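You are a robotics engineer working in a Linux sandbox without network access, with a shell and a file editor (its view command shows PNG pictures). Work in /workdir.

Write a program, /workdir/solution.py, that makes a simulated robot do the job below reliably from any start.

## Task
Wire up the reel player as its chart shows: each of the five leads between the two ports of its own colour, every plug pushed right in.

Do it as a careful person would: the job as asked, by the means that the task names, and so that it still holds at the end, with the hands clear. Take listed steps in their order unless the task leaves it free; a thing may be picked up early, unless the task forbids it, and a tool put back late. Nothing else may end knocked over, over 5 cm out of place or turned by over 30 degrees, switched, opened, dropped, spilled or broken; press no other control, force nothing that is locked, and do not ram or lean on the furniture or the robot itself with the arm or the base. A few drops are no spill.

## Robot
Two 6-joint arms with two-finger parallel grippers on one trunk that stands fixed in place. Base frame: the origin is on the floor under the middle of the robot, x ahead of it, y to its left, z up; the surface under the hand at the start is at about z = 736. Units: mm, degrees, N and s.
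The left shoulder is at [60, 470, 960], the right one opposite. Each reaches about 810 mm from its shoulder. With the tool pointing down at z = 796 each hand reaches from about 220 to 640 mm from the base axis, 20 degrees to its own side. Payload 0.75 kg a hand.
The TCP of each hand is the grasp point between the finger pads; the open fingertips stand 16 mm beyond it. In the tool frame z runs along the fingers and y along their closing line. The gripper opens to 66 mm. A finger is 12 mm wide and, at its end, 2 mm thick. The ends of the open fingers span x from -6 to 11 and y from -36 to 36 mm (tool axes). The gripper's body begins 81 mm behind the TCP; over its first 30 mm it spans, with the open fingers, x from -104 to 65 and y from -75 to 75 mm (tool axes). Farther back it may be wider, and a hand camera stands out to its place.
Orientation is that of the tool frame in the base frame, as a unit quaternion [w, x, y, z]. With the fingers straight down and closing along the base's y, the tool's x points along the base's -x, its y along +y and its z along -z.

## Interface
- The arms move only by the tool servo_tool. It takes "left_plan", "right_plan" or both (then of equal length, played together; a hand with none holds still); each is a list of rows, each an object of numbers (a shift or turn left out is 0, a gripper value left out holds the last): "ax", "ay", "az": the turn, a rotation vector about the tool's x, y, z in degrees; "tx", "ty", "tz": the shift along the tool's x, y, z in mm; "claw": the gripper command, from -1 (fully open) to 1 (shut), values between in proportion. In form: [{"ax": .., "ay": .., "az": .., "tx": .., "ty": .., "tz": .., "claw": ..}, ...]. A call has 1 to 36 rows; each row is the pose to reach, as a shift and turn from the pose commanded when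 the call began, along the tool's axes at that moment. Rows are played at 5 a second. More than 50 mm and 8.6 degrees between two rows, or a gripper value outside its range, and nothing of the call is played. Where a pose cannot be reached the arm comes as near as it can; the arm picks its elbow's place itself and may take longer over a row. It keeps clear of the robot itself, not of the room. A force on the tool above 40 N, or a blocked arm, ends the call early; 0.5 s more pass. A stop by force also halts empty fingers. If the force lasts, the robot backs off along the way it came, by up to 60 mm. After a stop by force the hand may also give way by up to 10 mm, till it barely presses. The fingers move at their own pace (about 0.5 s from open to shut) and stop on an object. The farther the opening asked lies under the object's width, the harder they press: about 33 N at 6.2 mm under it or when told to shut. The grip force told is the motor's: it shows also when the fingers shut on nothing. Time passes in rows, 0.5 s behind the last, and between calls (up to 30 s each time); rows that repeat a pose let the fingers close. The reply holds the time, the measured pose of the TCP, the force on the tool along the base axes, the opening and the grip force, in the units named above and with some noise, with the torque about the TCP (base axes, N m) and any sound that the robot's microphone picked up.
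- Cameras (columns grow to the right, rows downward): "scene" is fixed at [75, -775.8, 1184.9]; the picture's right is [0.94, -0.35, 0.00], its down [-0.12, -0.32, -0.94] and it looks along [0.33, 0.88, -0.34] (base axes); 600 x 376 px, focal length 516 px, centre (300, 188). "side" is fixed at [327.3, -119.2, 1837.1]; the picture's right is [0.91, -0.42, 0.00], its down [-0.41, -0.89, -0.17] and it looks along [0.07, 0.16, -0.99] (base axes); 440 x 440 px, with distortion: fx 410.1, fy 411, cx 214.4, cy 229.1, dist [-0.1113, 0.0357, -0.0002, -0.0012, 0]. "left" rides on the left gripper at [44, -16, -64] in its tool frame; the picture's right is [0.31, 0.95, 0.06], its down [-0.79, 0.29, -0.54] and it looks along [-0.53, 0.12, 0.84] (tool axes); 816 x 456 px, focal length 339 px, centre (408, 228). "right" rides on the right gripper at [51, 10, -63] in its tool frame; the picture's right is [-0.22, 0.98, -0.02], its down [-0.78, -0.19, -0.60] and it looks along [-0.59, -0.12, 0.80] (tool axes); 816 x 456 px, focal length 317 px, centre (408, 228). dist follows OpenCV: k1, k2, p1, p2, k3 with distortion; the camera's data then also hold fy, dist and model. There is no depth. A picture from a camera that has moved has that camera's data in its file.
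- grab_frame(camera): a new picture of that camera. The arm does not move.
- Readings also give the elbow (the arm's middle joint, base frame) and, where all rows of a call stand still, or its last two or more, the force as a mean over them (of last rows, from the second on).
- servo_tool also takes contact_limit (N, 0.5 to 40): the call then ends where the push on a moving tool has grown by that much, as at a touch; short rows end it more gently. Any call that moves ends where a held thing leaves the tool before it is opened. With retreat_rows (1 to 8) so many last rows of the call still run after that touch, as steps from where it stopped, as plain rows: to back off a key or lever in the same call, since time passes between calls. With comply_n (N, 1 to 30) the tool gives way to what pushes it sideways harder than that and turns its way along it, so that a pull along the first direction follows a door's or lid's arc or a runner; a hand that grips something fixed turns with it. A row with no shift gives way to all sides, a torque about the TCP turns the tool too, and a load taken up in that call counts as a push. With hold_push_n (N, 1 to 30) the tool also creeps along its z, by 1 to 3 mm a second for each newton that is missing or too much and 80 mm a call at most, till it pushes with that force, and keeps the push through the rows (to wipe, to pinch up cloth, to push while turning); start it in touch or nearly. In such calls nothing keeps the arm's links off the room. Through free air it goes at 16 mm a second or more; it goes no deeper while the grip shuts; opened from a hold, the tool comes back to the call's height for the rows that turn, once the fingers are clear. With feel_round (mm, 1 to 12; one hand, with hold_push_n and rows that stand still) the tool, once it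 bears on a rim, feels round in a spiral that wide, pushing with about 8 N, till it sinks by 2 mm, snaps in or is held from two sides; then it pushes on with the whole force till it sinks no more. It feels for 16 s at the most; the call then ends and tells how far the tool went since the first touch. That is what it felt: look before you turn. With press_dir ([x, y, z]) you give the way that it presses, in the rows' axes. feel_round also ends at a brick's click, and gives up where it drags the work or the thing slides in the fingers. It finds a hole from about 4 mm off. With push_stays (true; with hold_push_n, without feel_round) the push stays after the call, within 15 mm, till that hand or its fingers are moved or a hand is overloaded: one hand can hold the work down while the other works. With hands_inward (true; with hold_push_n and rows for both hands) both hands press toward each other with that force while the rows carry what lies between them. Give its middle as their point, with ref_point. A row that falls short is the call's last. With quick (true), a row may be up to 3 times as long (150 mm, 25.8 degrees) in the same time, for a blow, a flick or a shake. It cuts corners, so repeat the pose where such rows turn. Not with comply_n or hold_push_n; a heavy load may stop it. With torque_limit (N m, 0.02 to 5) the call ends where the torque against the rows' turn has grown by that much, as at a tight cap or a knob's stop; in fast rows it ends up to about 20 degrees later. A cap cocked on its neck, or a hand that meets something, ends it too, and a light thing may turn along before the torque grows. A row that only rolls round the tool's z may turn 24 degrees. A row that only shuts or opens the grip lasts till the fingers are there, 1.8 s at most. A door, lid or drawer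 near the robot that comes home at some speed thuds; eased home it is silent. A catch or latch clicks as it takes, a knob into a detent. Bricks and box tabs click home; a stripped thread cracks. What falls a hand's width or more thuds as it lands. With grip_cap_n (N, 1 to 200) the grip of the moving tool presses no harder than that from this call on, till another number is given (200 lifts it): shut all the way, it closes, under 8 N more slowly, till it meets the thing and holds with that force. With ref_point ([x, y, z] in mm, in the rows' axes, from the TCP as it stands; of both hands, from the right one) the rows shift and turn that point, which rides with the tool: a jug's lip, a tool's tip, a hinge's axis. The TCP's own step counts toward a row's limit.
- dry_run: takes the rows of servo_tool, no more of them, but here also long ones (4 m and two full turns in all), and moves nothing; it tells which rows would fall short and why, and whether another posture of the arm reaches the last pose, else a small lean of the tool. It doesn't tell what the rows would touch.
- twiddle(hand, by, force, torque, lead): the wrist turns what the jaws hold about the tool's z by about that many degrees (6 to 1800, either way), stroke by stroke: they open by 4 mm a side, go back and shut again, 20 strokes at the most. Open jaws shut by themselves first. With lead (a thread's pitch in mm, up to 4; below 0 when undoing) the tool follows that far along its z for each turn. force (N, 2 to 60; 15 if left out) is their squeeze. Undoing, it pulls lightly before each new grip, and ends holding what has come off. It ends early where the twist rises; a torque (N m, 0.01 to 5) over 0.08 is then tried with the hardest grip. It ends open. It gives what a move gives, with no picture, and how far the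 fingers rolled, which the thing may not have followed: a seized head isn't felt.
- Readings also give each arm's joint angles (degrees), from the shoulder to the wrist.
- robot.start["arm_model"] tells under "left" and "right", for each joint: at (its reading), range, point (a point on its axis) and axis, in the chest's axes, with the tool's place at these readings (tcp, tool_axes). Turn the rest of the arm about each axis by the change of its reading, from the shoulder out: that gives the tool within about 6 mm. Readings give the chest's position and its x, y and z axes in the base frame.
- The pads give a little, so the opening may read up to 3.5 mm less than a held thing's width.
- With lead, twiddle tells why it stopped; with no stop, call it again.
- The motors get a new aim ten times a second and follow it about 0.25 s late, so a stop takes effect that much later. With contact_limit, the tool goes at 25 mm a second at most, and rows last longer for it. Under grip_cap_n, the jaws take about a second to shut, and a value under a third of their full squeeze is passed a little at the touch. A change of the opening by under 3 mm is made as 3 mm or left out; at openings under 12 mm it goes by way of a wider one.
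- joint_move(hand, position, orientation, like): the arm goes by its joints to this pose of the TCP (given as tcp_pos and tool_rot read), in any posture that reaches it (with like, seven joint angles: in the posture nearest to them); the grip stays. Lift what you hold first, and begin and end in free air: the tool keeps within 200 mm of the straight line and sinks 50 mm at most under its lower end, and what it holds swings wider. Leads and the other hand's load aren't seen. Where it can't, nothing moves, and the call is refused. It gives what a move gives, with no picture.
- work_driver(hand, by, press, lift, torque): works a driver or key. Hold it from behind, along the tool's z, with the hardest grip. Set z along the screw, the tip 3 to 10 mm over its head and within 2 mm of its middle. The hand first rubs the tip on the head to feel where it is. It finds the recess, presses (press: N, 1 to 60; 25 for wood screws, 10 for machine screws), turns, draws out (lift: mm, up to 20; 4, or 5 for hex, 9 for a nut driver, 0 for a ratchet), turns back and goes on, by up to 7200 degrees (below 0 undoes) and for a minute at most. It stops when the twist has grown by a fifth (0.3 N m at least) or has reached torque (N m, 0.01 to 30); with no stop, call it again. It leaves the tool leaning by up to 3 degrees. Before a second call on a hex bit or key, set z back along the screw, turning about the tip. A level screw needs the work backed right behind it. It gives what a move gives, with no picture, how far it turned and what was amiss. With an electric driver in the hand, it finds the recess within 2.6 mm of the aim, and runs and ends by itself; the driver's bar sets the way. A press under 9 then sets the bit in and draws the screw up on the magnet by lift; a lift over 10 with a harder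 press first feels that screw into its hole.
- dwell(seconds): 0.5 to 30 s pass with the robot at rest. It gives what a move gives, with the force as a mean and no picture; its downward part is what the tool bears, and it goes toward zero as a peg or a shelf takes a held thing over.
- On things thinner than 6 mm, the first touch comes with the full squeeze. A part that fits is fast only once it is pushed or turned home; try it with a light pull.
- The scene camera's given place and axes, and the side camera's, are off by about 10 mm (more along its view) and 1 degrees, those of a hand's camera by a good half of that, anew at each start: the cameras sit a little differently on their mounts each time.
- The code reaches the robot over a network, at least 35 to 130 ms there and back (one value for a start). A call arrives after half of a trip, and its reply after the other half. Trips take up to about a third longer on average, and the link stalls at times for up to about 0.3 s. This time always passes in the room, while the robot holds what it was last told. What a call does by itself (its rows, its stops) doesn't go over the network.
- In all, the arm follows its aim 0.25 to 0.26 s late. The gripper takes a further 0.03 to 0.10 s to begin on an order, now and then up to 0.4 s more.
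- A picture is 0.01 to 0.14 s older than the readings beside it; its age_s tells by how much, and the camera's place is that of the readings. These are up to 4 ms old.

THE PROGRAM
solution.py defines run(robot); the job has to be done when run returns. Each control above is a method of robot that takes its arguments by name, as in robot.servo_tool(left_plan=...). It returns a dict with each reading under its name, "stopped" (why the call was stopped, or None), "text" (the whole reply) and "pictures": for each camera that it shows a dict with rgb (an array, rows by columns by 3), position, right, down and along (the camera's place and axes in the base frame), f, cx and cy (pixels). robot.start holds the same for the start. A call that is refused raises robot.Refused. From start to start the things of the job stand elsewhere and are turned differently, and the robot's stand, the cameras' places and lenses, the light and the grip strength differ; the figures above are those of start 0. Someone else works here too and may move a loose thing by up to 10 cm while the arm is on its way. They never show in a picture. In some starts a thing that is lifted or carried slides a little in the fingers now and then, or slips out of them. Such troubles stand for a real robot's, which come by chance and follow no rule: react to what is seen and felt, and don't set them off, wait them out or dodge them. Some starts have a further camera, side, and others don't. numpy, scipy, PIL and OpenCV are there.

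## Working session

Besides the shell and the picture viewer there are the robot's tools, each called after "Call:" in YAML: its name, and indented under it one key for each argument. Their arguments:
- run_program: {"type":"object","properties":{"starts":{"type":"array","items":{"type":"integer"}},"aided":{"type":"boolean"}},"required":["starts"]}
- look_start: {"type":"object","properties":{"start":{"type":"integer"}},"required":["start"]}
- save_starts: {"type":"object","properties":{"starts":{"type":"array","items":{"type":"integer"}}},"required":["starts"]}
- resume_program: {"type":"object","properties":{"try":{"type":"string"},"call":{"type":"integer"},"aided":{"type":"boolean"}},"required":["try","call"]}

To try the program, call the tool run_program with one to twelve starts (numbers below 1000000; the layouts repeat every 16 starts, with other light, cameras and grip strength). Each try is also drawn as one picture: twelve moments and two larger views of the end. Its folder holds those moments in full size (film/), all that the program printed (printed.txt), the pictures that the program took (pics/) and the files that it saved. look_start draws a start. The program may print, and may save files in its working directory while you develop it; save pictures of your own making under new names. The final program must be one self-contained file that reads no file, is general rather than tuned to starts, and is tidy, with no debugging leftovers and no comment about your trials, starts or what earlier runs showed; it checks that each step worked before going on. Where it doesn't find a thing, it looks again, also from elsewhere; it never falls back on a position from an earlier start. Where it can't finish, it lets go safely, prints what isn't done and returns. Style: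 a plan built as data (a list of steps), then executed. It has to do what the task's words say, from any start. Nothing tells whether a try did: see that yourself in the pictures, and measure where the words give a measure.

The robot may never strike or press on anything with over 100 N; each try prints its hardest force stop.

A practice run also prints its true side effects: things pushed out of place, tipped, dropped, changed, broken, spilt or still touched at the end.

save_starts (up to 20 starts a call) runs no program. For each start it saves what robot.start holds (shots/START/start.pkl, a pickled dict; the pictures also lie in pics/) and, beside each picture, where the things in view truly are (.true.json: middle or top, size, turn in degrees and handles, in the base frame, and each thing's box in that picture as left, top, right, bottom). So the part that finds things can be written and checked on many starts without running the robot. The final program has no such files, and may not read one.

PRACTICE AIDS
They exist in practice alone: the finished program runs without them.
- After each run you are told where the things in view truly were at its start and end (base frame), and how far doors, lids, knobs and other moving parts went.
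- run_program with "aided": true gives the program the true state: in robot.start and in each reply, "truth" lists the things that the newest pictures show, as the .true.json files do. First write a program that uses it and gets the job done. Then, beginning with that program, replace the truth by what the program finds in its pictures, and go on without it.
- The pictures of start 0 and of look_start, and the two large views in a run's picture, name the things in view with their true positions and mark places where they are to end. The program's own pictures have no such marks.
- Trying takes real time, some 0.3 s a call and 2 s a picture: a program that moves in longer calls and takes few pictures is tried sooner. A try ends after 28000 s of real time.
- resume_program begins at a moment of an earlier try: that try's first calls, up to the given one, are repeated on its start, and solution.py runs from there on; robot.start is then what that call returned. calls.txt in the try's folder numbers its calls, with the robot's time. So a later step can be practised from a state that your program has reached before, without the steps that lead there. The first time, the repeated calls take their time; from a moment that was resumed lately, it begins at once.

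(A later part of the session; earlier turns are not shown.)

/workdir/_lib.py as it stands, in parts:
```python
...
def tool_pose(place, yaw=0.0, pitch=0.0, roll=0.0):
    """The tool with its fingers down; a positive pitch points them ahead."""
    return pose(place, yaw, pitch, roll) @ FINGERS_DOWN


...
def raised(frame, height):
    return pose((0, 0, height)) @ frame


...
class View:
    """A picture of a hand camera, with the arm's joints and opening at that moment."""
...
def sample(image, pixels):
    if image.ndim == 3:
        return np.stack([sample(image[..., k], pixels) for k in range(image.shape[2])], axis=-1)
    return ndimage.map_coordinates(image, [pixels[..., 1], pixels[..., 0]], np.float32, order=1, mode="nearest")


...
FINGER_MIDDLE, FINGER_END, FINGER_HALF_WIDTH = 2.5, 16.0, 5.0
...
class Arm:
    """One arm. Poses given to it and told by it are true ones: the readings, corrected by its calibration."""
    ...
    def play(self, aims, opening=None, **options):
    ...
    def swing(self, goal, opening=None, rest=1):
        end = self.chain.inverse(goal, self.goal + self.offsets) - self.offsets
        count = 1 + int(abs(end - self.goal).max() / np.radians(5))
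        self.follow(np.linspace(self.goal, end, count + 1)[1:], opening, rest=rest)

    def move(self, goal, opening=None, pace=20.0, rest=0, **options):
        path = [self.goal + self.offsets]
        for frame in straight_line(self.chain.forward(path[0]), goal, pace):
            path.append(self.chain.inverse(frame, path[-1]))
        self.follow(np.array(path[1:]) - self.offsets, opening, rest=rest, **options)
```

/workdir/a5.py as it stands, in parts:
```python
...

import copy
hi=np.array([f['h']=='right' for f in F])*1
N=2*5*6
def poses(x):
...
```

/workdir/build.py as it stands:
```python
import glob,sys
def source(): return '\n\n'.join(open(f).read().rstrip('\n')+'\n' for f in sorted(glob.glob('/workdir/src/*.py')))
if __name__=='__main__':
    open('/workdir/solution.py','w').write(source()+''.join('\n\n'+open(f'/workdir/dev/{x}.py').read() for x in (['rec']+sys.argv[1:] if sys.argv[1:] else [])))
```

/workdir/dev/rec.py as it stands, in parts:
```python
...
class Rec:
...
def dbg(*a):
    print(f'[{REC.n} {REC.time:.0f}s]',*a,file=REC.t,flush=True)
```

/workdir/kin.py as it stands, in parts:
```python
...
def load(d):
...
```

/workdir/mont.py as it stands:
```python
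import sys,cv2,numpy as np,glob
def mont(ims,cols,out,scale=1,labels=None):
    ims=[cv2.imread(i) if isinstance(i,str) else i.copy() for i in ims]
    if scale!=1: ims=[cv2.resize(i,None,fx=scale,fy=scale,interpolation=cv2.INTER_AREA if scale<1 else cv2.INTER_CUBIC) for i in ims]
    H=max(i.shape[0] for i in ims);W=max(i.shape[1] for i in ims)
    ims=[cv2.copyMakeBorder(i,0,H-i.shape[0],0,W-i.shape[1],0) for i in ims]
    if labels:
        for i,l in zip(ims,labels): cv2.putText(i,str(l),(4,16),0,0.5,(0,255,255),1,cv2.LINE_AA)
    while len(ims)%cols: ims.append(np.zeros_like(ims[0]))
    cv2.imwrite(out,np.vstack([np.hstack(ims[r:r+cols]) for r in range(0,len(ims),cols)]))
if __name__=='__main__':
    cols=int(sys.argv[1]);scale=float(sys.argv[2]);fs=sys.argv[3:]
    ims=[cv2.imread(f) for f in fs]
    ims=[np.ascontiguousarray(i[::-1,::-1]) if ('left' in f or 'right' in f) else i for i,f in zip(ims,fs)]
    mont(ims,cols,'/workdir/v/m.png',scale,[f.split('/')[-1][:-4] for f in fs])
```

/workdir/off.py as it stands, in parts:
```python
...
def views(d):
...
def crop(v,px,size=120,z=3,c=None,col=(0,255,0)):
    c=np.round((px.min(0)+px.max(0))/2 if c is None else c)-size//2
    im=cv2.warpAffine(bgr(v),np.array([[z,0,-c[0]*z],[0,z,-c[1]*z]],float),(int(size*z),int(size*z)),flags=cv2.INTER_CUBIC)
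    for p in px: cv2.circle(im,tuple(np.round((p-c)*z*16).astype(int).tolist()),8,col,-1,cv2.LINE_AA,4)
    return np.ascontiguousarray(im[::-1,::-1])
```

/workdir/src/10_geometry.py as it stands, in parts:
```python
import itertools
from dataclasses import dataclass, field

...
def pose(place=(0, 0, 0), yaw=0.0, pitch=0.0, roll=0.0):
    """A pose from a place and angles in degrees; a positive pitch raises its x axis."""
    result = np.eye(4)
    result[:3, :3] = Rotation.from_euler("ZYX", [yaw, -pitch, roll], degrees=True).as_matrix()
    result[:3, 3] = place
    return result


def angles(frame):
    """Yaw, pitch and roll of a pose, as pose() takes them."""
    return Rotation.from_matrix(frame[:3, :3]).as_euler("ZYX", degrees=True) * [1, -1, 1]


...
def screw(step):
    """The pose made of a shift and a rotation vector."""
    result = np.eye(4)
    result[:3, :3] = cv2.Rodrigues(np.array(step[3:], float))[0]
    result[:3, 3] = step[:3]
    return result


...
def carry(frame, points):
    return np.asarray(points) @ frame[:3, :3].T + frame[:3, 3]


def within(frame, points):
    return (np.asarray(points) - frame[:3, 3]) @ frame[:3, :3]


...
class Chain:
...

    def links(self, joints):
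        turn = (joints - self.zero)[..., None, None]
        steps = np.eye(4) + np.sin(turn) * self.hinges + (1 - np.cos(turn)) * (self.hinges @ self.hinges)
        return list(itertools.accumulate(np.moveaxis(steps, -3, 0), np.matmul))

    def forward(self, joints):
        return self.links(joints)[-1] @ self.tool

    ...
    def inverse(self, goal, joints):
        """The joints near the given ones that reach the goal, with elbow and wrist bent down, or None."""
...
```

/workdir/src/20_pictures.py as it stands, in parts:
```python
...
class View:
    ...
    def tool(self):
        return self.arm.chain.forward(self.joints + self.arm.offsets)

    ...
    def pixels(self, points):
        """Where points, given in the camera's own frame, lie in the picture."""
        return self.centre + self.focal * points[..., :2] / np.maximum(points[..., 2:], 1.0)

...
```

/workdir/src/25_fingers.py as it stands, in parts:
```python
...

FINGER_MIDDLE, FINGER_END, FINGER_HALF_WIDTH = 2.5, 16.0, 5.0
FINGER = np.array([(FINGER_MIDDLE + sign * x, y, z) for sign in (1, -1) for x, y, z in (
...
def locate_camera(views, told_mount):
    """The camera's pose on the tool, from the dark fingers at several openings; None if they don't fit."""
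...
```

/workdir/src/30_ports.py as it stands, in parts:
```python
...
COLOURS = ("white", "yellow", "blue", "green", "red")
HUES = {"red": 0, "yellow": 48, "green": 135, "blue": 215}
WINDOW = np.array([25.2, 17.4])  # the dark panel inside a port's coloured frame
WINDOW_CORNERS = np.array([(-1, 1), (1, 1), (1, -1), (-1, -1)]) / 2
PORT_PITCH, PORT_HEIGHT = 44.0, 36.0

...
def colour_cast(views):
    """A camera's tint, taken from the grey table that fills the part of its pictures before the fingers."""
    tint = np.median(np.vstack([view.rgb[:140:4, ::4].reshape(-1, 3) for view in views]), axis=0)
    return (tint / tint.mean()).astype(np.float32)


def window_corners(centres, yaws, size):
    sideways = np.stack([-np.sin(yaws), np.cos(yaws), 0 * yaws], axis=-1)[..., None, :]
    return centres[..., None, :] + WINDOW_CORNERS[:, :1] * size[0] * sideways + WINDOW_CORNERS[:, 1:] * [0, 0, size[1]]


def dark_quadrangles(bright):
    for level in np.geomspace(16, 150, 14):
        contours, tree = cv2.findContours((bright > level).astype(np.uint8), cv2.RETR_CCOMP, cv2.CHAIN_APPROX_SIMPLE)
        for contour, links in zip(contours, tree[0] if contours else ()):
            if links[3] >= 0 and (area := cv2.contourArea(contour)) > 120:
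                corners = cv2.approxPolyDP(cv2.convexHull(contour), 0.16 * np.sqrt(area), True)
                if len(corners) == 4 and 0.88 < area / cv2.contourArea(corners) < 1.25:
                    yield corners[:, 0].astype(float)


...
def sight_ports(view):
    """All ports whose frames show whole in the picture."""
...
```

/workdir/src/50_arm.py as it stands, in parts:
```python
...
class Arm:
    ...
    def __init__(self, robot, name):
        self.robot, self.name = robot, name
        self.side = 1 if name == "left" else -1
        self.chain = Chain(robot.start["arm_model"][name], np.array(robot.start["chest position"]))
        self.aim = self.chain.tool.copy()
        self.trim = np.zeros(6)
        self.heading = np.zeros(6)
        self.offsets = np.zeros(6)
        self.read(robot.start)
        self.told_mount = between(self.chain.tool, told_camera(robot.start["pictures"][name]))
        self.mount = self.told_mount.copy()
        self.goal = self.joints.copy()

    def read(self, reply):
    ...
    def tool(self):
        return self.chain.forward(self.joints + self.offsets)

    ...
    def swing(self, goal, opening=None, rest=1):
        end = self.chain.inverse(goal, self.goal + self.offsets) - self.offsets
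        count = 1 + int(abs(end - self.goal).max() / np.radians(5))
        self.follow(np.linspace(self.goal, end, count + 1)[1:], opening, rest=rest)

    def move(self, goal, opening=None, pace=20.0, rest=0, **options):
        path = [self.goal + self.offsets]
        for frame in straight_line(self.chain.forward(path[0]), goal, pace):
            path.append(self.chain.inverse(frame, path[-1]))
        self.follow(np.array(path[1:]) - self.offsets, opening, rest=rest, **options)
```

View /workdir/start0/pics/000_scene.png

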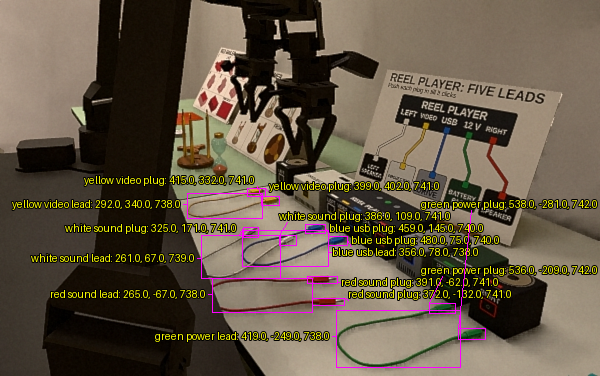

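View /workdir/start0/pics/000_side.png

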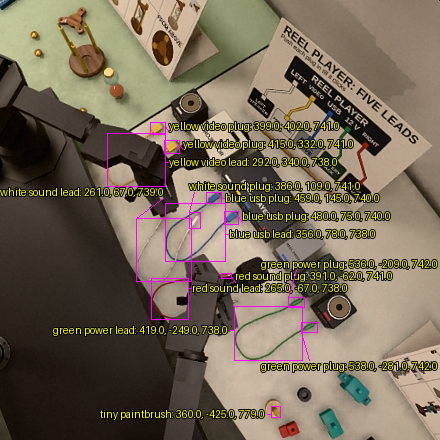

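```bash
cd /workdir && ls runs runs/002_start0/pics | head -60; cat shots/0/pics/000_side.true.json | head -c 3500
```

```text
runs:
002_start0
003_start0
004_start0
004_start1
004_start2
004_start3
005_start0
005_start15
005_start2
005_start3
005_start4
005_start9

runs/002_start0/pics:
000_left.json
000_left.png
000_right.json
000_right.png
000_scene.json
000_scene.png
000_side.json
000_side.png
002_right.json
002_right.png
004_left.json
004_left.png
006_left.json
006_left.png
008_left.json
008_left.png
011_left.json
011_left.png
012_scene.json
012_scene.png
015_left.json
015_left.png
017_left.json
017_left.png
020_left.json
020_left.png
022_left.json
022_left.png
024_right.json
024_right.png
026_right.json
026_right.png
029_right.json
029_right.png
031_right.json
031_right.png
033_right.json
033_right.png
034_scene.json
034_scene.png
036_right.json
036_right.png
038_right.json
038_right.png
040_right.json
{"time_s": 0.0, "things": [{"name": "red sound lead", "centre": [265.0, -67.0, 738.0], "corners": [[200.0, -87.0, 738.0], [349.0, -126.0, 741.0], [367.0, -56.0, 741.0], [205.0, -23.0, 738.0]], "top_z": 741.0, "box": [151, 278, 188, 319]}, {"name": "red sound plug", "centre": [391.0, -62.0, 741.0], "size": [12.0, 10.0, 52.0], "yaw": -105.0, "tilt": 90, "foot_top_z": [736.0, 746.0], "box": [221, 273, 231, 278]}, {"name": "red sound plug", "centre": [372.0, -132.0, 741.0], "size": [12.0, 10.0, 52.0], "yaw": -105.0, "tilt": 90, "foot_top_z": [736.0, 746.0]}, {"name": "blue usb lead", "centre": [356.0, 78.0, 738.0], "corners": [[290.0, 91.0, 738.0], [300.0, 28.0, 738.0], [459.0, 69.0, 740.0], [438.0, 140.0, 740.0]], "top_z": 740.0, "box": [165, 203, 225, 261]}, {"name": "blue usb plug", "centre": [459.0, 145.0, 740.0], "size": [16.0, 10.0, 47.0], "yaw": -77.0, "tilt": 90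, "foot_top_z": [736.0, 745.0], "box": [206, 192, 221, 203]}, {"name": "blue usb plug", "centre": [480.0, 75.0, 740.0], "size": [16.0, 10.0, 47.0], "yaw": -74.0, "tilt": 90, "foot_top_z": [736.0, 745.0], "box": [224, 211, 238, 224]}, {"name": "white sound lead", "centre": [261.0, 67.0, 739.0], "corners": [[187.0, 51.0, 738.0], [231.0, 2.0, 740.0], [366.0, 97.0, 741.0], [307.0, 156.0, 741.0]], "top_z": 742.0, "box": [136, 218, 191, 281]}, {"name": "white sound plug", "centre": [325.0, 171.0, 741.0], "size": [12.0, 10.0, 52.0], "yaw": -50.0, "tilt": 90, "foot_top_z": [736.0, 746.0]}, {"name": "white sound plug", "centre": [386.0, 109.0, 741.0], "size": [12.0, 10.0, 52.0], "yaw": -58.0, "tilt": 90, "foot_top_z": [736.0, 746.0], "box": [189, 212, 200, 228]}, {"name": "green power lead", "centre": [419.0, -249.0, 738.0], "corners": [[357.0, -286.0, 738.0], [517.0, -282.0, 742.0], [514.0, -210.0, 742.0], [354.0, -216.0, 738.0]], "top_z": 742.0, "box": [234, 306, 302, 360]}, {"name": "green power plug", "centre": [536.0, -209.0, 742.0], "size": [12.0, 12.0, 47.0], "yaw": -88.0, "tilt": 90, "foot_top_z": [735.0, 748.0], "box": [288, 297, 304, 307]}, {"name": "green power plug", "centre": [538.0, -281.0, 742.0], "size": [12.0, 12.0, 47.0], "yaw": -88.0, "tilt": 90, "foot_top_z": [735.0, 748.0], "box": [301, 322, 317, 332]}, {"name": "yellow video lead", "centre": [292.0, 340.0, 738.0], "corners": [[230.0, 366.0, 738.0], [234.0, 293.0, 738.0], [394.0, 327.0, 741.0], [378.0, 397.0, 741.0]], "top_z": 741.0, "box": [107, 133, 165, 186]}, {"name": "yellow video plug", "centre": [399.0, 402.0, 741.0], "size": [20.0, 11.0, 47.0], "yaw": -77.0, "tilt": 90, "foot_top_z": [736.0, 747.0], "box": [150, 122, 165, 134]}, {"name": "yellow video plug", "centre": [415.0, 332.0, 741.0], "size": [20.0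, 11.0, 47.0], "yaw": -77.0, "tilt": 90, "foot_top_z": [736.0, 747.0], "box": [164, 140, 179, 153]}, {"name": "tiny paintbrush", "centre": [360.0, -425.0, 779.0], "size": [15.0, 15.0, 79.0], "yaw": 99.0, "tilt": 0, "foot_top_z": [740.0, 819.0], "box": [271, 406, 280, 417]}]}
```

```bash
cd /workdir && ls runs/002_start0/pics/*.png | tr '\n' ' '; cd runs/002_start0/pics; python3 /workdir/mont.py 3 0.6 008_left.png 011_left.png 015_left.png 017_left.png 020_left.png 022_left.png 026_right.png 029_right.png 031_right.png 033_right.png 036_right.png 038_right.png
```

```text
runs/002_start0/pics/000_left.png runs/002_start0/pics/000_right.png runs/002_start0/pics/000_scene.png runs/002_start0/pics/000_side.png runs/002_start0/pics/002_right.png runs/002_start0/pics/004_left.png runs/002_start0/pics/006_left.png runs/002_start0/pics/008_left.png runs/002_start0/pics/011_left.png runs/002_start0/pics/012_scene.png runs/002_start0/pics/015_left.png runs/002_start0/pics/017_left.png runs/002_start0/pics/020_left.png runs/002_start0/pics/022_left.png runs/002_start0/pics/024_right.png runs/002_start0/pics/026_right.png runs/002_start0/pics/029_right.png runs/002_start0/pics/031_right.png runs/002_start0/pics/033_right.png runs/002_start0/pics/034_scene.png runs/002_start0/pics/036_right.png runs/002_start0/pics/038_right.png runs/002_start0/pics/040_right.png runs/002_start0/pics/042_right.png 
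```

View /workdir/v/m.png

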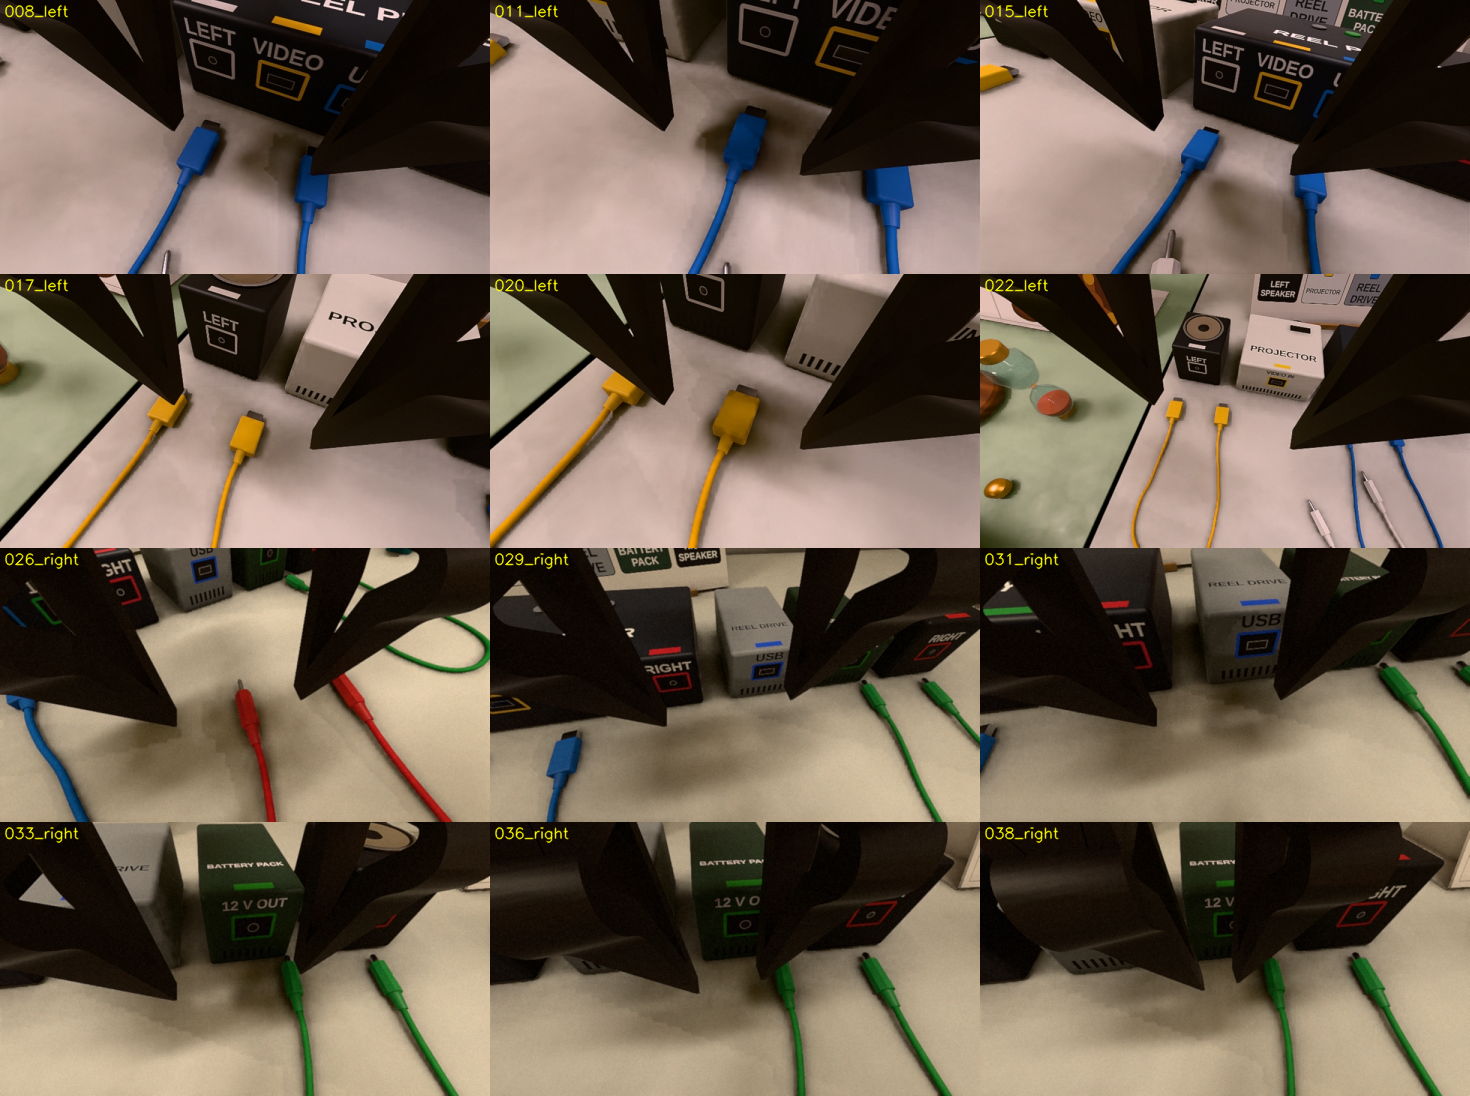

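```bash
cd /workdir && mkdir -p old && mv a[1-9].py b[124].py sfm.py old/ && python3 - <<'EOF'
import re
p='src/10_geometry.py';s=open(p).read()
s=s.replace("import itertools\n","import copy\nimport itertools\n")
s=s.replace('''    def links(self, joints):''','''    def corrected(self, correction):
        """The chain with six offsets on its joints' readings and a shift and turn of its tool."""
        chain = copy.copy(self)
        chain.zero, chain.tool = self.zero - correction[:6], self.tool @ screw(correction[6:])
        return chain

    def links(self, joints):''')
open(p,'w').write(s)
p='src/20_pictures.py';s=open(p).read()
s=s.replace("self.arm.chain.forward(self.joints + self.arm.offsets)","self.arm.model.forward(self.joints)")
open(p,'w').write(s)
p='src/25_fingers.py';s=open(p).read()
s=s.replace("= 2.5, 16.0, 5.0","= 3.6, 16.0, 5.0")
open(p,'w').write(s)
p='src/30_ports.py';s=open(p).read()
s=s.replace("PORT_PITCH, PORT_HEIGHT = 44.0, 36.0","PORT_PITCH = 44.0  # on the player; all sizes are nominal and get scaled by the pitch that is measured")
s=s.replace("[25.2, 17.4]","[25.0, 17.1]")
open(p,'w').write(s)
p='src/50_arm.py';s=open(p).read()
s=s.replace("        self.offsets = np.zeros(6)\n","        self.correction = np.zeros(12)\n        self.model = self.chain\n")
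s=s.replace("self.chain.forward(self.joints + self.offsets)","self.model.forward(self.joints)")
s=s.replace("self.chain.inverse(goal, self.goal + self.offsets) - self.offsets","self.model.inverse(goal, self.goal)")
s=s.replace("[self.goal + self.offsets]","[self.goal]").replace("self.chain.forward(path[0])","self.model.forward(path[0])").replace("self.chain.inverse(frame, path[-1])","self.model.inverse(frame, path[-1])").replace("np.array(path[1:]) - self.offsets","path[1:]")
open(p,'w').write(s)
EOF
cat > src/35_calibration.py <<'EOF'
# ---------------------------------------------------------------- calibration of the arms on the ports

CORRECTION_SPREAD = np.r_[np.full(6, np.radians(3)), np.full(3, 0.7), np.full(3, np.radians(0.3))]


@dataclass(eq=False)
class Port:
    """A socket. Its frame lies in its mouth, with x pointing in and z up."""
    colour: str
    frame: np.ndarray
    sightings: list = field(default_factory=list)


def gather_ports(sightings):
    """The two places of each colour at which most sightings agree, from left to right."""
    ports = []
    for colour in COLOURS:
        left = [sighting for sighting in sightings if sighting.colour == colour]
        for _ in range(2):
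            places = np.reshape([sighting.place for sighting in left], (-1, 3))
            gaps = np.linalg.norm(places[:, None] - places, axis=2)
            gaps = gaps[np.exp(-(gaps / 30) ** 2).sum(axis=1).argmax()] if left else gaps
            if np.sum(gaps < 55) >= 3:
                agreeing = list(itertools.compress(left, gaps < 55))
                ports.append(Port(colour, pose(np.median(places[gaps < 55], axis=0)), agreeing))
                left = list(itertools.compress(left, gaps > 100))
    return sorted(ports, key=lambda port: -port.frame[1, 3])


def calibrate(arms, ports, tolerances=(1.5,)):
    """Fits the arms' corrections and the ports' frames to all sightings; gives each port's misfit in pixels."""
    sightings = [sighting for port in ports for sighting in port.sightings]
    port_of = np.repeat(np.arange(len(ports)), [len(port.sightings) for port in ports])
    arm_of = np.array([arms.index(sighting.view.arm) for sighting in sightings])
    joints = np.array([sighting.view.joints for sighting in sightings])
    focal = np.array([sighting.view.focal for sighting in sightings])[:, None, None]
    seen = np.array([sighting.corners - sighting.view.centre for sighting in sightings])

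    def unpack(values):
        return values[:24].reshape(2, 12) * CORRECTION_SPREAD, values[27:].reshape(-1, 3), values[24], values[25:27]

    def errors(values):
        corrections, places, yaw, size = unpack(values)
        cameras = np.zeros((len(sightings), 4, 4))
        for k, arm in enumerate(arms):
            cameras[arm_of == k] = arm.chain.corrected(corrections[k]).forward(joints[arm_of == k]) @ arm.mount
        corners = places[port_of, None] + window_corners(pose(yaw=yaw), size)
        corners = (corners - cameras[:, None, :3, 3]) @ cameras[:, :3, :3]
        return focal * corners[..., :2] / corners[..., 2:] - seen

    def misfit(values):
        _, places, yaw, _ = unpack(values)
        error = errors(values)
        shift = error.mean(axis=1, keepdims=True)
        out_of_line = within(pose(places.mean(axis=0), yaw), places)[:, ::2]
        return np.r_[shift.ravel() / 0.3, (error - shift).ravel() / 0.5, values[:24], out_of_line.ravel() / 0.1]

    values = np.concatenate([arm.correction / CORRECTION_SPREAD for arm in arms]
                            + [angles(ports[0].frame)[:1], WINDOW] + [port.frame[:3, 3] for port in ports])
    for tolerance in tolerances:
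        values = least_squares(misfit, values, loss="cauchy", f_scale=tolerance, x_scale="jac", max_nfev=40).x
    corrections, places, yaw, _ = unpack(values)
    for arm, correction in zip(arms, corrections):
        arm.correction, arm.model = correction, arm.chain.corrected(correction)
    for port, place in zip(ports, places):
        port.frame = pose(place, yaw)
    shifts = np.linalg.norm(errors(values).mean(axis=1), axis=1)
    return np.array([np.median(shifts[port_of == k]) for k in range(len(ports))])
EOF
python3 - <<'EOF'
p='/workdir/src/30_ports.py';s=open(p).read()
a=s.index("def window_corners");b=s.index("def dark_quad")
s=s[:a]+'''def window_corners(frame, size):
    return carry(frame, np.insert(WINDOW_CORNERS * size, 0, 0, axis=1))


'''+s[b:]
open(p,'w').write(s)
EOF
cat > b3.py <<'EOF'
from off import *
def prep(s,run='005'):
    A,V=views(f'runs/{run}_start{s}')
    for a in A.values():
        W=[v for v in V if v.arm is a];i=[k for k,v in enumerate(W) if v.opening<50][0];a.mount=locate_camera(W[i-1:i+3],a.told_mount);a.tint=colour_cast(W[:i+3])
    P=gather_ports([x for v in V for x in sight_ports(v)]);t=time.time()
    e=calibrate(list(A.values()),P,(100,20,1.5))
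    return A,V,P,e
if __name__=='__main__':
  for s in(0,2,3,4,9,15):
    t=time.time();A,V,P,e=prep(s);Q=within(P[4].frame,[p.frame[:3,3] for p in P]);k=(Q[2,1]-Q[6,1])/176
    print(s,e,[len(p.sightings) for p in P],round(time.time()-t,1),'k %.3f'%k,P[4].frame[:3,3],angles(P[4].frame)[0],'\n',Q[:,1],[np.r_[a.correction[6:9],np.degrees(a.correction[9:])] for a in A.values()])
EOF
OPENBLAS_NUM_THREADS=1 python3 b3.py
```

```text
0 [0.23 0.17 0.17 0.11 0.13 0.12 0.17 0.25 0.17 0.31] [6, 10, 16, 13, 11, 11, 12, 10, 12, 9] 2.0 k 0.979 [511.7   75.79 770.12] 9.45009845977793 
 [ 320.46  196.87   86.19   43.11    0.    -43.05  -86.18 -169.75 -257.87 -350.53] [array([ 0.08,  0.05,  0.38,  0.09, -0.21,  0.  ]), array([ 1.08, -0.96, -0.17,  0.06, -0.27,  0.01])]
2 [0.31 0.29 0.35 0.08 0.09 0.23 0.17 0.19 0.16 0.21] [7, 10, 9, 5, 8, 13, 13, 6, 7, 4] 2.4 k 1.068 [505.89 -78.88 792.3 ] -8.082972421615642 
 [ 319.85  196.92   93.8    47.09    0.    -47.04  -94.22 -169.98 -257.95 -349.79] [array([-0.58,  0.32,  0.56,  0.3 ,  0.01, -0.01]), array([-0.4 ,  0.  ,  0.29, -0.08, -0.09,  0.  ])]
3 [1.02 0.27 0.27 0.2  0.19 0.22 0.2  0.17 0.27 0.25] [6, 12, 9, 8, 7, 10, 11, 9, 7, 5] 1.9 k 0.957 [516.83 -47.91 773.79] -4.263665176828091 
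 [ 319.85  196.53   84.1    42.1     0.    -42.    -84.29 -169.82 -258.14 -350.69] [array([-0.06,  0.5 , -0.01,  0.16, -0.19,  0.01]), array([ 0.12, -0.61, -0.16, -0.12, -0.44, -0.02])]
4 [0.18 0.16 0.22 0.13 0.22 0.18 0.17 0.11 0.19 0.29] [8, 8, 10, 13, 12, 13, 13, 10, 11, 13] 1.7 k 1.009 [540.97 126.6  788.46] 12.589333017393718 
 [ 319.69  196.64   88.74   44.4     0.    -44.32  -88.9  -169.96 -257.8  -349.75] [array([ 0.06,  0.13,  0.4 ,  0.13, -0.15, -0.01]), array([ 0.2 , -0.36, -0.49, -0.05,  0.03, -0.02])]
9 [0.18 0.15 0.16 0.12 0.17 0.18 0.17 0.13 0.27 0.24] [8, 7, 11, 9, 7, 9, 8, 12, 8, 6] 1.8 k 1.055 [509.78  33.57 779.31] 3.1198324835624307 
 [ 319.87  196.98   92.85   46.45    0.    -46.36  -92.79 -169.89 -257.82 -349.98] [array([-0.09, -0.21, -0.31, -0.05, -0.26,  0.02]), array([ 0.06, -0.15,  0.02, -0.08, -0.07, -0.02])]
15 [0.63 0.1  0.16 0.13 0.12 0.08 0.11 0.11 0.21 0.19] [5, 8, 11, 8, 8, 8, 11, 12, 11, 8] 1.9 k 0.955 [535.57  28.18 771.7 ] 2.989765893575358 
 [ 320.56  197.24   84.03   41.99    0.    -41.98  -84.06 -169.93 -258.06 -350.21] [array([ 0.1 , -0.13,  0.06, -0.04, -0.1 , -0.02]), array([-0.21,  0.24,  0.26, -0.04,  0.1 , -0.02])]
```

```bash
cd /workdir && cat > dev/setup.py <<'EOF'
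def P(a,x,y,z,yaw,pitch,roll): return tool_pose((x,a.side*y,z),a.side*yaw,pitch,a.side*roll)
TRUTH={}
def look(a):
    o=a.robot.grab_frame(camera=a.name);v=View(a,o['pictures'][a.name]);v.truth=o.get('truth');return v
def setup(robot):
    arms=[Arm(robot,h) for h in('left','right')];V=[]
    for a in arms: a.swing(P(a,330,330,1000,0,0,0));V.append(look(a))
    for a in arms:
        for p in [(350,260,930,10,15,0),(380,250,890,-30,25,-15),(370,170,900,25,35,15),(400,110,880,20,40,-20),(370,130,960,-5,5,0),(400,60,880,-30,35,15),(400,0,880,-10,45,0),(420,120,850,0,45,0),(420,270,860,10,25,10),(340,150,830,0,0,0)]:
            a.swing(P(a,*p),rest=2);V.append(look(a))
        for w in (44,22,12): a.play([a.aim]*4,w);V.append(look(a))
        a.mount=locate_camera(V[-4:],a.told_mount);a.tint=colour_cast([v for v in V if v.arm is a])
        a.swing(P(a,330,330,1000,0,0,0),66)
    ports=gather_ports([x for v in V for x in sight_ports(v)]);dbg(calibrate(arms,ports,(100,20,1.5)))
    return arms,ports,V
def tplugs(V):
    T=[]
    for v in V[::-1]:
        for t in v.truth or []:
            if 'plug' in t['name'] and not any(u['name']==t['name'] and np.linalg.norm(np.subtract(u['centre'],t['centre']))<8 for u in T): T.append(t)
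    return T
def grip(pitch,low):
    """tool pose in the frame of the grip point on the plug axis"""
    r=np.radians(pitch);z=low+FINGER_HALF_WIDTH*np.sin(r)
    return tool_pose((-z*np.tan(r),0,z),0,pitch)@pose((-FINGER_MIDDLE,0,-FINGER_END))
EOF
cat > dev/e2.py <<'EOF'
def run(robot):
    robot=Rec(robot);arms,ports,V=setup(robot);T=tplugs(V)
    for c in COLOURS:
        t=min([t for t in T if c in t['name']],key=lambda t:abs(t['centre'][0]-410)+abs(t['centre'][1])/10)
        a=arms[t['centre'][1]<0];F=pose(t['centre'],t['yaw']+90);low=t['foot_top_z'][0]-t['centre'][2]+1.5
        pitch=20 if abs(F[1,3])>250 else 35
        G=F@grip(pitch,low);dbg(c,t,a.name)
        a.swing(raised(G,110),66,rest=2);look(a)
        for dy,p,r,h in((0,0,0,15),(45,35,0,25),(-45,35,0,25),(0,pitch,25,35),(0,pitch,-25,35)):
            g=raised(F@pose(yaw=dy,roll=r)@grip(p,low),h)
            q=a.model.inverse(g,a.goal)
            if q is None or q[2]<.6 or q[4]<.3: dbg('skip',dy,r);continue
            a.move(g,rest=2);look(a)
        a.move(raised(G,25),36,rest=2);look(a)
        a.move(raised(G,4),36,pace=8,rest=1);dbg('err',within(F,a.tool[:3,3])-within(F,G[:3,3]),a.force)
        a.trim+=a.goal-a.joints
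        a.move(G,36,pace=8,rest=1);dbg('err',within(F,a.tool[:3,3])-within(F,G[:3,3]),a.force);look(a)
        a.play([a.aim]*3,0);dbg('shut',a.opening,a.squeeze,within(F,a.tool[:3,3])-within(F,G[:3,3]),a.force);look(a)
        a.move(raised(G,45),rest=2);v=look(a);dbg('up',a.opening,[x for x in v.truth if x['name']==t['name']],a.reply['text'][-200:])
        robot.grab_frame(camera='scene')
        a.move(raised(G,2),rest=1);a.play([a.aim]*3,36);a.trim*=0
        a.move(raised(G,110));a.swing(P(a,330,330,1000,0,0,0),66)
EOF
python3 build.py setup e2 && python3 - <<'EOF'
import json,glob
for s in range(16):
    T={}
    for f in glob.glob(f'/workdir/shots/{s}/pics/*.true.json'):
        for t in json.load(open(f))['things']:
            if 'plug' in t['name']: T[(t['name'][0],*map(int,t['centre'][:2]))]=int(t['yaw']+90)
    print(s,' '.join(f'{k[0]}{k[1]},{k[2]},{v}' for k,v in sorted(T.items())))
EOF
```

```text
0 b459,145,13 b480,75,16 g536,-209,2 g538,-281,2 r372,-132,-15 r391,-62,-15 w325,171,40 w386,109,32 y399,402,13 y415,332,13
1 b401,37,29 b437,-25,30 g439,-270,36 g481,-328,36 r409,-149,-13 r427,-84,-11 w385,237,1 w387,165,1 y442,292,-2 y444,364,-2
2 b415,-37,14 b436,-107,15 g388,-381,-3 g392,-309,-3 r354,-231,-33 r390,-168,-32 w385,109,10 w398,38,10 y508,187,-14 y526,256,-14
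3 b375,-59,-38 b418,-1,-38 g450,-437,-4 g456,-365,-4 r385,-199,-16 r405,-129,-16 w419,62,-13 w438,132,-12 y376,245,17 y396,176,18
4 b406,90,45 b472,48,48 g583,-216,22 g610,-282,22 r440,-104,-5 r446,-32,1 w365,270,27 w398,206,27 y415,351,40 y461,296,40
5 b456,8,-11 b472,79,-11 g395,-295,-35 g437,-237,-35 r469,-113,-18 r492,-44,-18 w414,191,18 w439,122,18 y391,339,31 y429,278,31
6 b399,75,13 b417,4,14 g486,-300,-4 g492,-228,-4 r415,-66,24 r445,-132,24 w411,143,32 w472,90,33 y447,328,7 y456,256,7
7 b422,78,15 b441,8,15 g466,-201,34 g506,-261,34 r497,-26,22 r524,-92,22 w368,194,-15 w385,257,-6 y371,398,21 y397,331,20
8 b406,3,29 b440,-61,26 g446,-410,-27 g479,-346,-27 r388,-233,-23 r418,-158,-22 w492,172,-6 w500,243,-6 y359,237,-36 y402,295,-37
9 b381,32,16 b400,-38,16 g411,-292,-20 g438,-229,-18 r396,-89,36 r440,-149,32 w443,83,13 w459,13,13 y385,306,30 y422,244,30
10 b384,-96,-21 b410,-29,-21 g420,-308,8 g429,-380,8 r438,-251,-12 r453,-180,-12 w503,94,-12 w518,164,-12 y413,271,6 y420,200,6
11 b430,-40,-18 b453,28,-18 g405,-222,7 g429,-284,8 r388,-103,32 r416,-167,31 w368,23,-21 w392,91,-20 y425,214,-19 y448,283,-19
12 b403,12,2 b405,-60,2 g412,-350,13 g428,-420,13 r398,-281,-23 r426,-214,-23 w457,93,-10 w469,164,-10 y376,270,19 y398,201,19
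13 b440,-126,-8 b450,-55,-8 g471,-358,-17 g492,-289,-17 r455,-89,3 r458,-161,3 w425,163,38 w469,106,38 y440,274,-16 y460,344,-16
14 b384,15,16 b403,-55,16 g431,-277,-24 g461,-211,-24 r365,-130,21 r391,-198,21 w445,139,11 w459,68,11 y455,203,-35 y496,262,-35
15 b458,14,33 b494,-47,30 g347,-318,-32 g385,-257,-32 r469,-226,-19 r493,-157,-18 w402,73,-25 w431,141,-17 y414,284,19 y452,219,23
```

Call:
run_program:
  starts: [1]
  aided: true

```text
start 1: the program ran to its end; ended at 247 s after 174 calls; force stops 0; side effects: none; picture: runs/006_start1/film.png
truly, at the start (base frame, mm): red sound lead middle [301.0, -83.0, 741.0]; red sound plug middle [427.0, -84.0, 744.0], turned -101.0 degrees; red sound plug middle [409.0, -149.0, 744.0], turned -103.0 degrees; blue usb lead middle [316.0, -53.0, 742.0]; blue usb plug middle [401.0, 37.0, 743.0], turned -61.0 degrees; blue usb plug middle [437.0, -25.0, 743.0], turned -60.0 degrees; white sound lead middle [265.0, 198.0, 741.0]; white sound plug middle [385.0, 237.0, 744.0], turned -89.0 degrees; white sound plug middle [387.0, 165.0, 744.0], turned -89.0 degrees; green power lead middle [358.0, -361.0, 741.0]; green power plug middle [439.0, -270.0, 744.0], turned -54.0 degrees; green power plug middle [481.0, -328.0, 744.0], turned -54.0 degrees; yellow video lead middle [324.0, 333.0, 741.0]; yellow video plug middle [444.0, 364.0, 744.0], turned -92.0 degrees; yellow video plug middle [442.0, 292.0, 744.0], turned -92.0 degrees; tiny paintbrush middle [348.0, -439.0, 780.0], turned 97.0 degrees
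truly, at the end (base frame, mm): red sound lead middle [301.0, -82.0, 741.0]; red sound plug middle [427.0, -84.0, 744.0], turned -101.0 degrees; red sound plug middle [409.0, -142.0, 744.0], turned -102.0 degrees; blue usb lead middle [315.0, -53.0, 742.0]; blue usb plug middle [397.0, 41.0, 743.0], turned -59.0 degrees; blue usb plug middle [437.0, -25.0, 743.0], turned -60.0 degrees; white sound lead middle [263.0, 199.0, 741.0]; white sound plug middle [385.0, 237.0, 744.0], turned -89.0 degrees; white sound plug middle [384.0, 173.0, 744.0], turned -86.0 degrees; green power lead middle [357.0, -361.0, 741.0]; green power plug middle [434.0, -269.0, 745.0], turned -52.0 degrees; green power plug middle [481.0, -328.0, 745.0], turned -54.0 degrees; yellow video lead middle [322.0, 334.0, 741.0]; yellow video plug middle [444.0, 364.0, 744.0], turned -92.0 degrees; yellow video plug middle [437.0, 299.0, 744.0], turned -90.0 degrees; tiny paintbrush middle [348.0, -439.0, 780.0], turned 97.0 degrees
```

```bash
cd /workdir && cut -c1-330 runs/006_start1/dbg.txt | grep -v skip; cat > c1.py <<'EOF'
from b3 import *
A,V,P,e=prep(1,'006');print(e,[(np.degrees(a.correction[:6]),a.correction[6:9]) for a in A.values()])
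Q=within(P[4].frame,[p.frame[:3,3] for p in P]);print((Q[2,1]-Q[6,1])/176,P[4].frame[:3,3])
ims=[];L=[]
for v in V[28:]:
    px=v.pixels(within(v.camera,v.tool[:3,3]+[8,0,-25 if v.opening>30 else -12]));ims.append(crop(v,px[None],280,.65));L.append(v.n)
mont(ims,9,'v/m.png',1,L)
EOF
OPENBLAS_NUM_THREADS=1 python3 c1.py
```

```text
[58 85s] [0.26 0.26 0.21 0.18 0.19 0.17 0.17 0.18 0.2  0.15]
[58 85s] white {'name': 'white sound plug', 'centre': [387.0, 165.0, 744.0], 'size': [12.0, 10.0, 54.0], 'yaw': -89.0, 'tilt': 90, 'foot_top_z': [738.0, 749.0]} left
[69 105s] err [ 1.97 -1.46  6.43] [-4.4  5.1  4. ]
[70 106s] err [ 3.39 -1.47  1.2 ] [-1.6  1.4  4.1]
[72 107s] shut 10.5 32.9 [ 3.27 -1.82  1.09] [-0.8  2.   3.8]
[75 109s] up 10.5 [{'name': 'white sound plug', 'centre': [385.0, 237.0, 744.0], 'size': [12.0, 10.0, 54.0], 'yaw': -89.0, 'tilt': 90, 'foot_top_z': [738.0, 749.0]}, {'name': 'white sound plug', 'centre': [384.0, 175.0, 787.0], 'size': [12.0, 10.0, 54.0], 'yaw': -86.0, 'tilt': 90, 'foot_top_z': [782.0, 792.0]}] 7]
right_elbow: [68.2, -466.1, 1265.9]
left joints allow a turn about the tool's z of: [280.0, -60.0]
chest position: [-0.2, 0.0, 959.9]
chest axes: [[1.0, 0.0, 0.0], [0.0, 1.0, 0.0], [0.0, 0.0, 1.0]]
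[80 117s] yellow {'name': 'yellow video plug', 'centre': [442.0, 292.0, 744.0], 'size': [21.0, 12.0, 49.0], 'yaw': -92.0, 'tilt': 90, 'foot_top_z': [738.0, 750.0]} left
[93 138s] err [ 1.89 -3.76  5.67] [-4.1  2.2  4.1]
[94 139s] err [ 1.68 -2.87  1.8 ] [-1.2  0.   3.9]
[96 140s] shut 19.9 32.9 [ 1.52 -2.47  1.52] [-3.8  1.7  7.9]
[99 142s] up 19.9 [{'name': 'yellow video plug', 'centre': [444.0, 364.0, 744.0], 'size': [21.0, 12.0, 49.0], 'yaw': -92.0, 'tilt': 90, 'foot_top_z': [738.0, 750.0]}, {'name': 'yellow video plug', 'centre': [440.0, 298.0, 790.0], 'size': [21.0, 12.0, 49.0], 'yaw': -90.0, 'tilt': 90, 'foot_top_z': [784.0, 796.0]}] ]
right_elbow: [68.2, -466.1, 1265.9]
left joints allow a turn about the tool's z of: [220.0, -130.0]
chest position: [-0.2, 0.0, 959.9]
chest axes: [[1.0, 0.0, 0.0], [0.0, 1.0, 0.0], [0.0, 0.0, 1.0]]
[104 149s] blue {'name': 'blue usb plug', 'centre': [401.0, 37.0, 743.0], 'size': [17.0, 10.0, 49.0], 'yaw': -61.0, 'tilt': 90, 'foot_top_z': [738.0, 748.0]} left
[115 168s] err [ 1.36 -1.83  5.12] [-5.7 11.5  4.8]
[116 169s] err [ 1.16 -2.37  1.96] [-1.7  2.7  2.3]
[118 170s] shut 16.0 33.0 [ 1.18 -1.91  1.51] [-6.  13.3  4.7]
[121 172s] up 16.0 [{'name': 'blue usb plug', 'centre': [396.0, 45.0, 781.0], 'size': [17.0, 10.0, 49.0], 'yaw': -59.0, 'tilt': 90, 'foot_top_z': [776.0, 786.0]}, {'name': 'blue usb plug', 'centre': [437.0, -25.0, 743.0], 'size': [17.0, 10.0, 49.0], 'yaw': -60.0, 'tilt': 90, 'foot_top_z': [738.0, 748.0]}] 7]
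right_elbow: [68.2, -466.1, 1265.9]
left joints allow a turn about the tool's z of: [280.0, -60.0]
chest position: [-0.2, 0.0, 959.9]
chest axes: [[1.0, 0.0, 0.0], [0.0, 1.0, 0.0], [0.0, 0.0, 1.0]]
[126 181s] green {'name': 'green power plug', 'centre': [439.0, -270.0, 744.0], 'size': [12.0, 12.0, 50.0], 'yaw': -54.0, 'tilt': 90, 'foot_top_z': [738.0, 751.0]} right
[139 201s] err [2.3  1.01 5.79] [-6.6 -3.   4.6]
[140 202s] err [1.89 1.47 0.32] [-4.6 -1.1  4.1]
[142 204s] shut 11.1 33.0 [1.95 1.53 0.33] [-5.3 -2.2  3.9]
[145 205s] up 11.1 [{'name': 'green power plug', 'centre': [434.0, -269.0, 788.0], 'size': [12.0, 12.0, 50.0], 'yaw': -53.0, 'tilt': 90, 'foot_top_z': [781.0, 795.0]}, {'name': 'green power plug', 'centre': [482.0, -328.0, 745.0], 'size': [12.0, 12.0, 50.0], 'yaw': -54.0, 'tilt': 90, 'foot_top_z': [738.0, 751.0]}] right_elbow: [
right joints allow a turn about the tool's z of: [190.0, -160.0]
chest position: [-0.2, 0.0, 959.9]
chest axes: [[1.0, 0.0, 0.0], [0.0, 1.0, 0.0], [0.0, 0.0, 1.0]]
[150 213s] red {'name': 'red sound plug', 'centre': [409.0, -149.0, 744.0], 'size': [12.0, 10.0, 54.0], 'yaw': -103.0, 'tilt': 90, 'foot_top_z': [738.0, 749.0]} right
[163 235s] err [1.74 1.03 6.33] [-5.3 -5.6  4.6]
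[164 236s] err [1.46 1.11 0.86] [-3.2 -5.   4.2]
[166 237s] shut 10.5 32.9 [ 1.25  0.38 -0.19] [-3.8 -6.1  5.2]
[169 239s] up 10.5 [{'name': 'red sound plug', 'centre': [427.0, -84.0, 744.0], 'size': [12.0, 10.0, 54.0], 'yaw': -101.0, 'tilt': 88, 'foot_top_z': [738.0, 750.0]}, {'name': 'red sound plug', 'centre': [408.0, -144.0, 787.0], 'size': [12.0, 10.0, 54.0], 'yaw': -102.0, 'tilt': 90, 'foot_top_z': [782.0, 793.0]}] 
right_elbow: [176.1, -293.9, 1182.1]
right joints allow a turn about the tool's z of: [60.0, -280.0]
chest position: [-0.2, 0.0, 959.9]
chest axes: [[1.0, 0.0, 0.0], [0.0, 1.0, 0.0], [0.0, 0.0, 1.0]]
[0.31 0.28 0.2  0.19 0.31 0.31 0.29 0.22 0.3  0.28] [(array([-0.04, -0.08, -0.02,  2.44, -1.78,  0.61]), array([-0.49,  0.  , -0.33])), (array([-0.47,  0.12,  0.12, -0.95,  1.46, -0.28]), array([-0.37, -0.65,  0.04]))]
1.0304364258707321 [520.14  47.18 778.  ]
```

View /workdir/v/m.png

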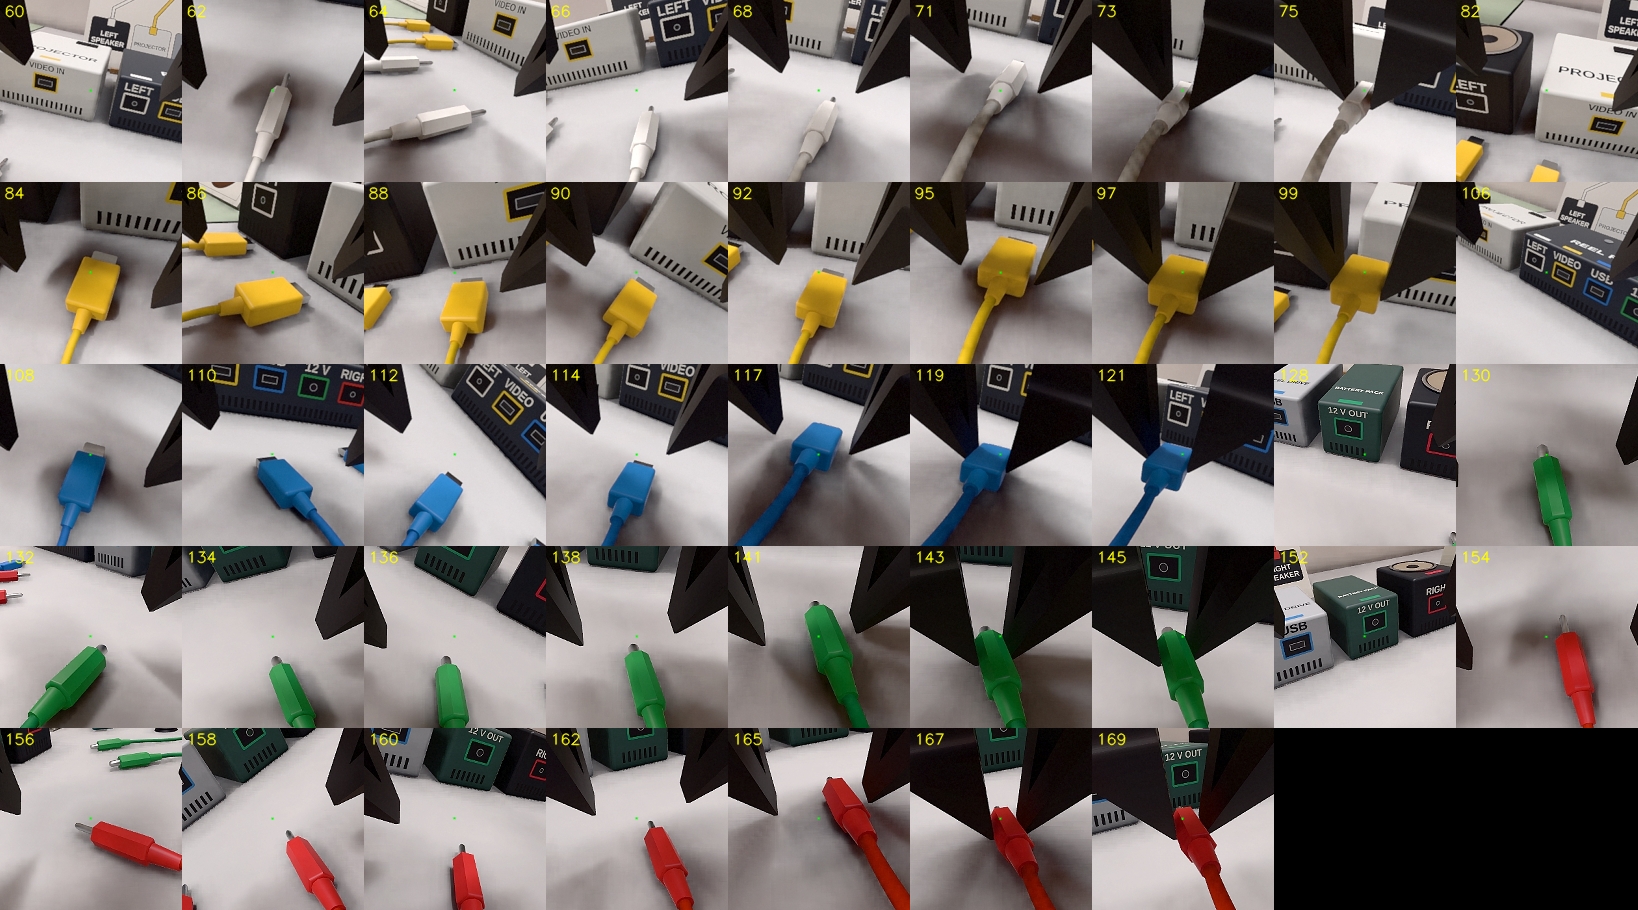

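```bash
cd /workdir && cat > c2.py <<'EOF'
from b3 import *
A,V,P,e=prep(1,'006');pickle.dump((A,V,P),open('v/p1.pkl','wb'))
N={v.n:v for v in V};ims=[]
for ns,c,yaw in(((62,64,66),(387,165,744),1),((84,86,88),(442,292,744),-2),((108,110,112),(401,37,743),29),((130,132,134),(439,-270,744),36),((154,156,158),(409,-149,744),-13)):
    F=pose(c,yaw)
    for n in ns:
        v=N[n];X,Y=np.meshgrid(np.arange(-40,40,1/6),np.arange(20,-20,-1/6));W=carry(F,np.dstack([X,Y,0*X]))
        im=sample(bgr(v),v.pixels(within(v.camera,W))).astype('u1').copy()
        for x in range(0,80,5): cv2.line(im,(x*6,115),(x*6,125 if x!=40 else 140),(255,0,255))
        ims.append(im)
mont(ims,3,'v/m.png')
EOF
OPENBLAS_NUM_THREADS=1 python3 c2.py
```

```text
(no output)
```

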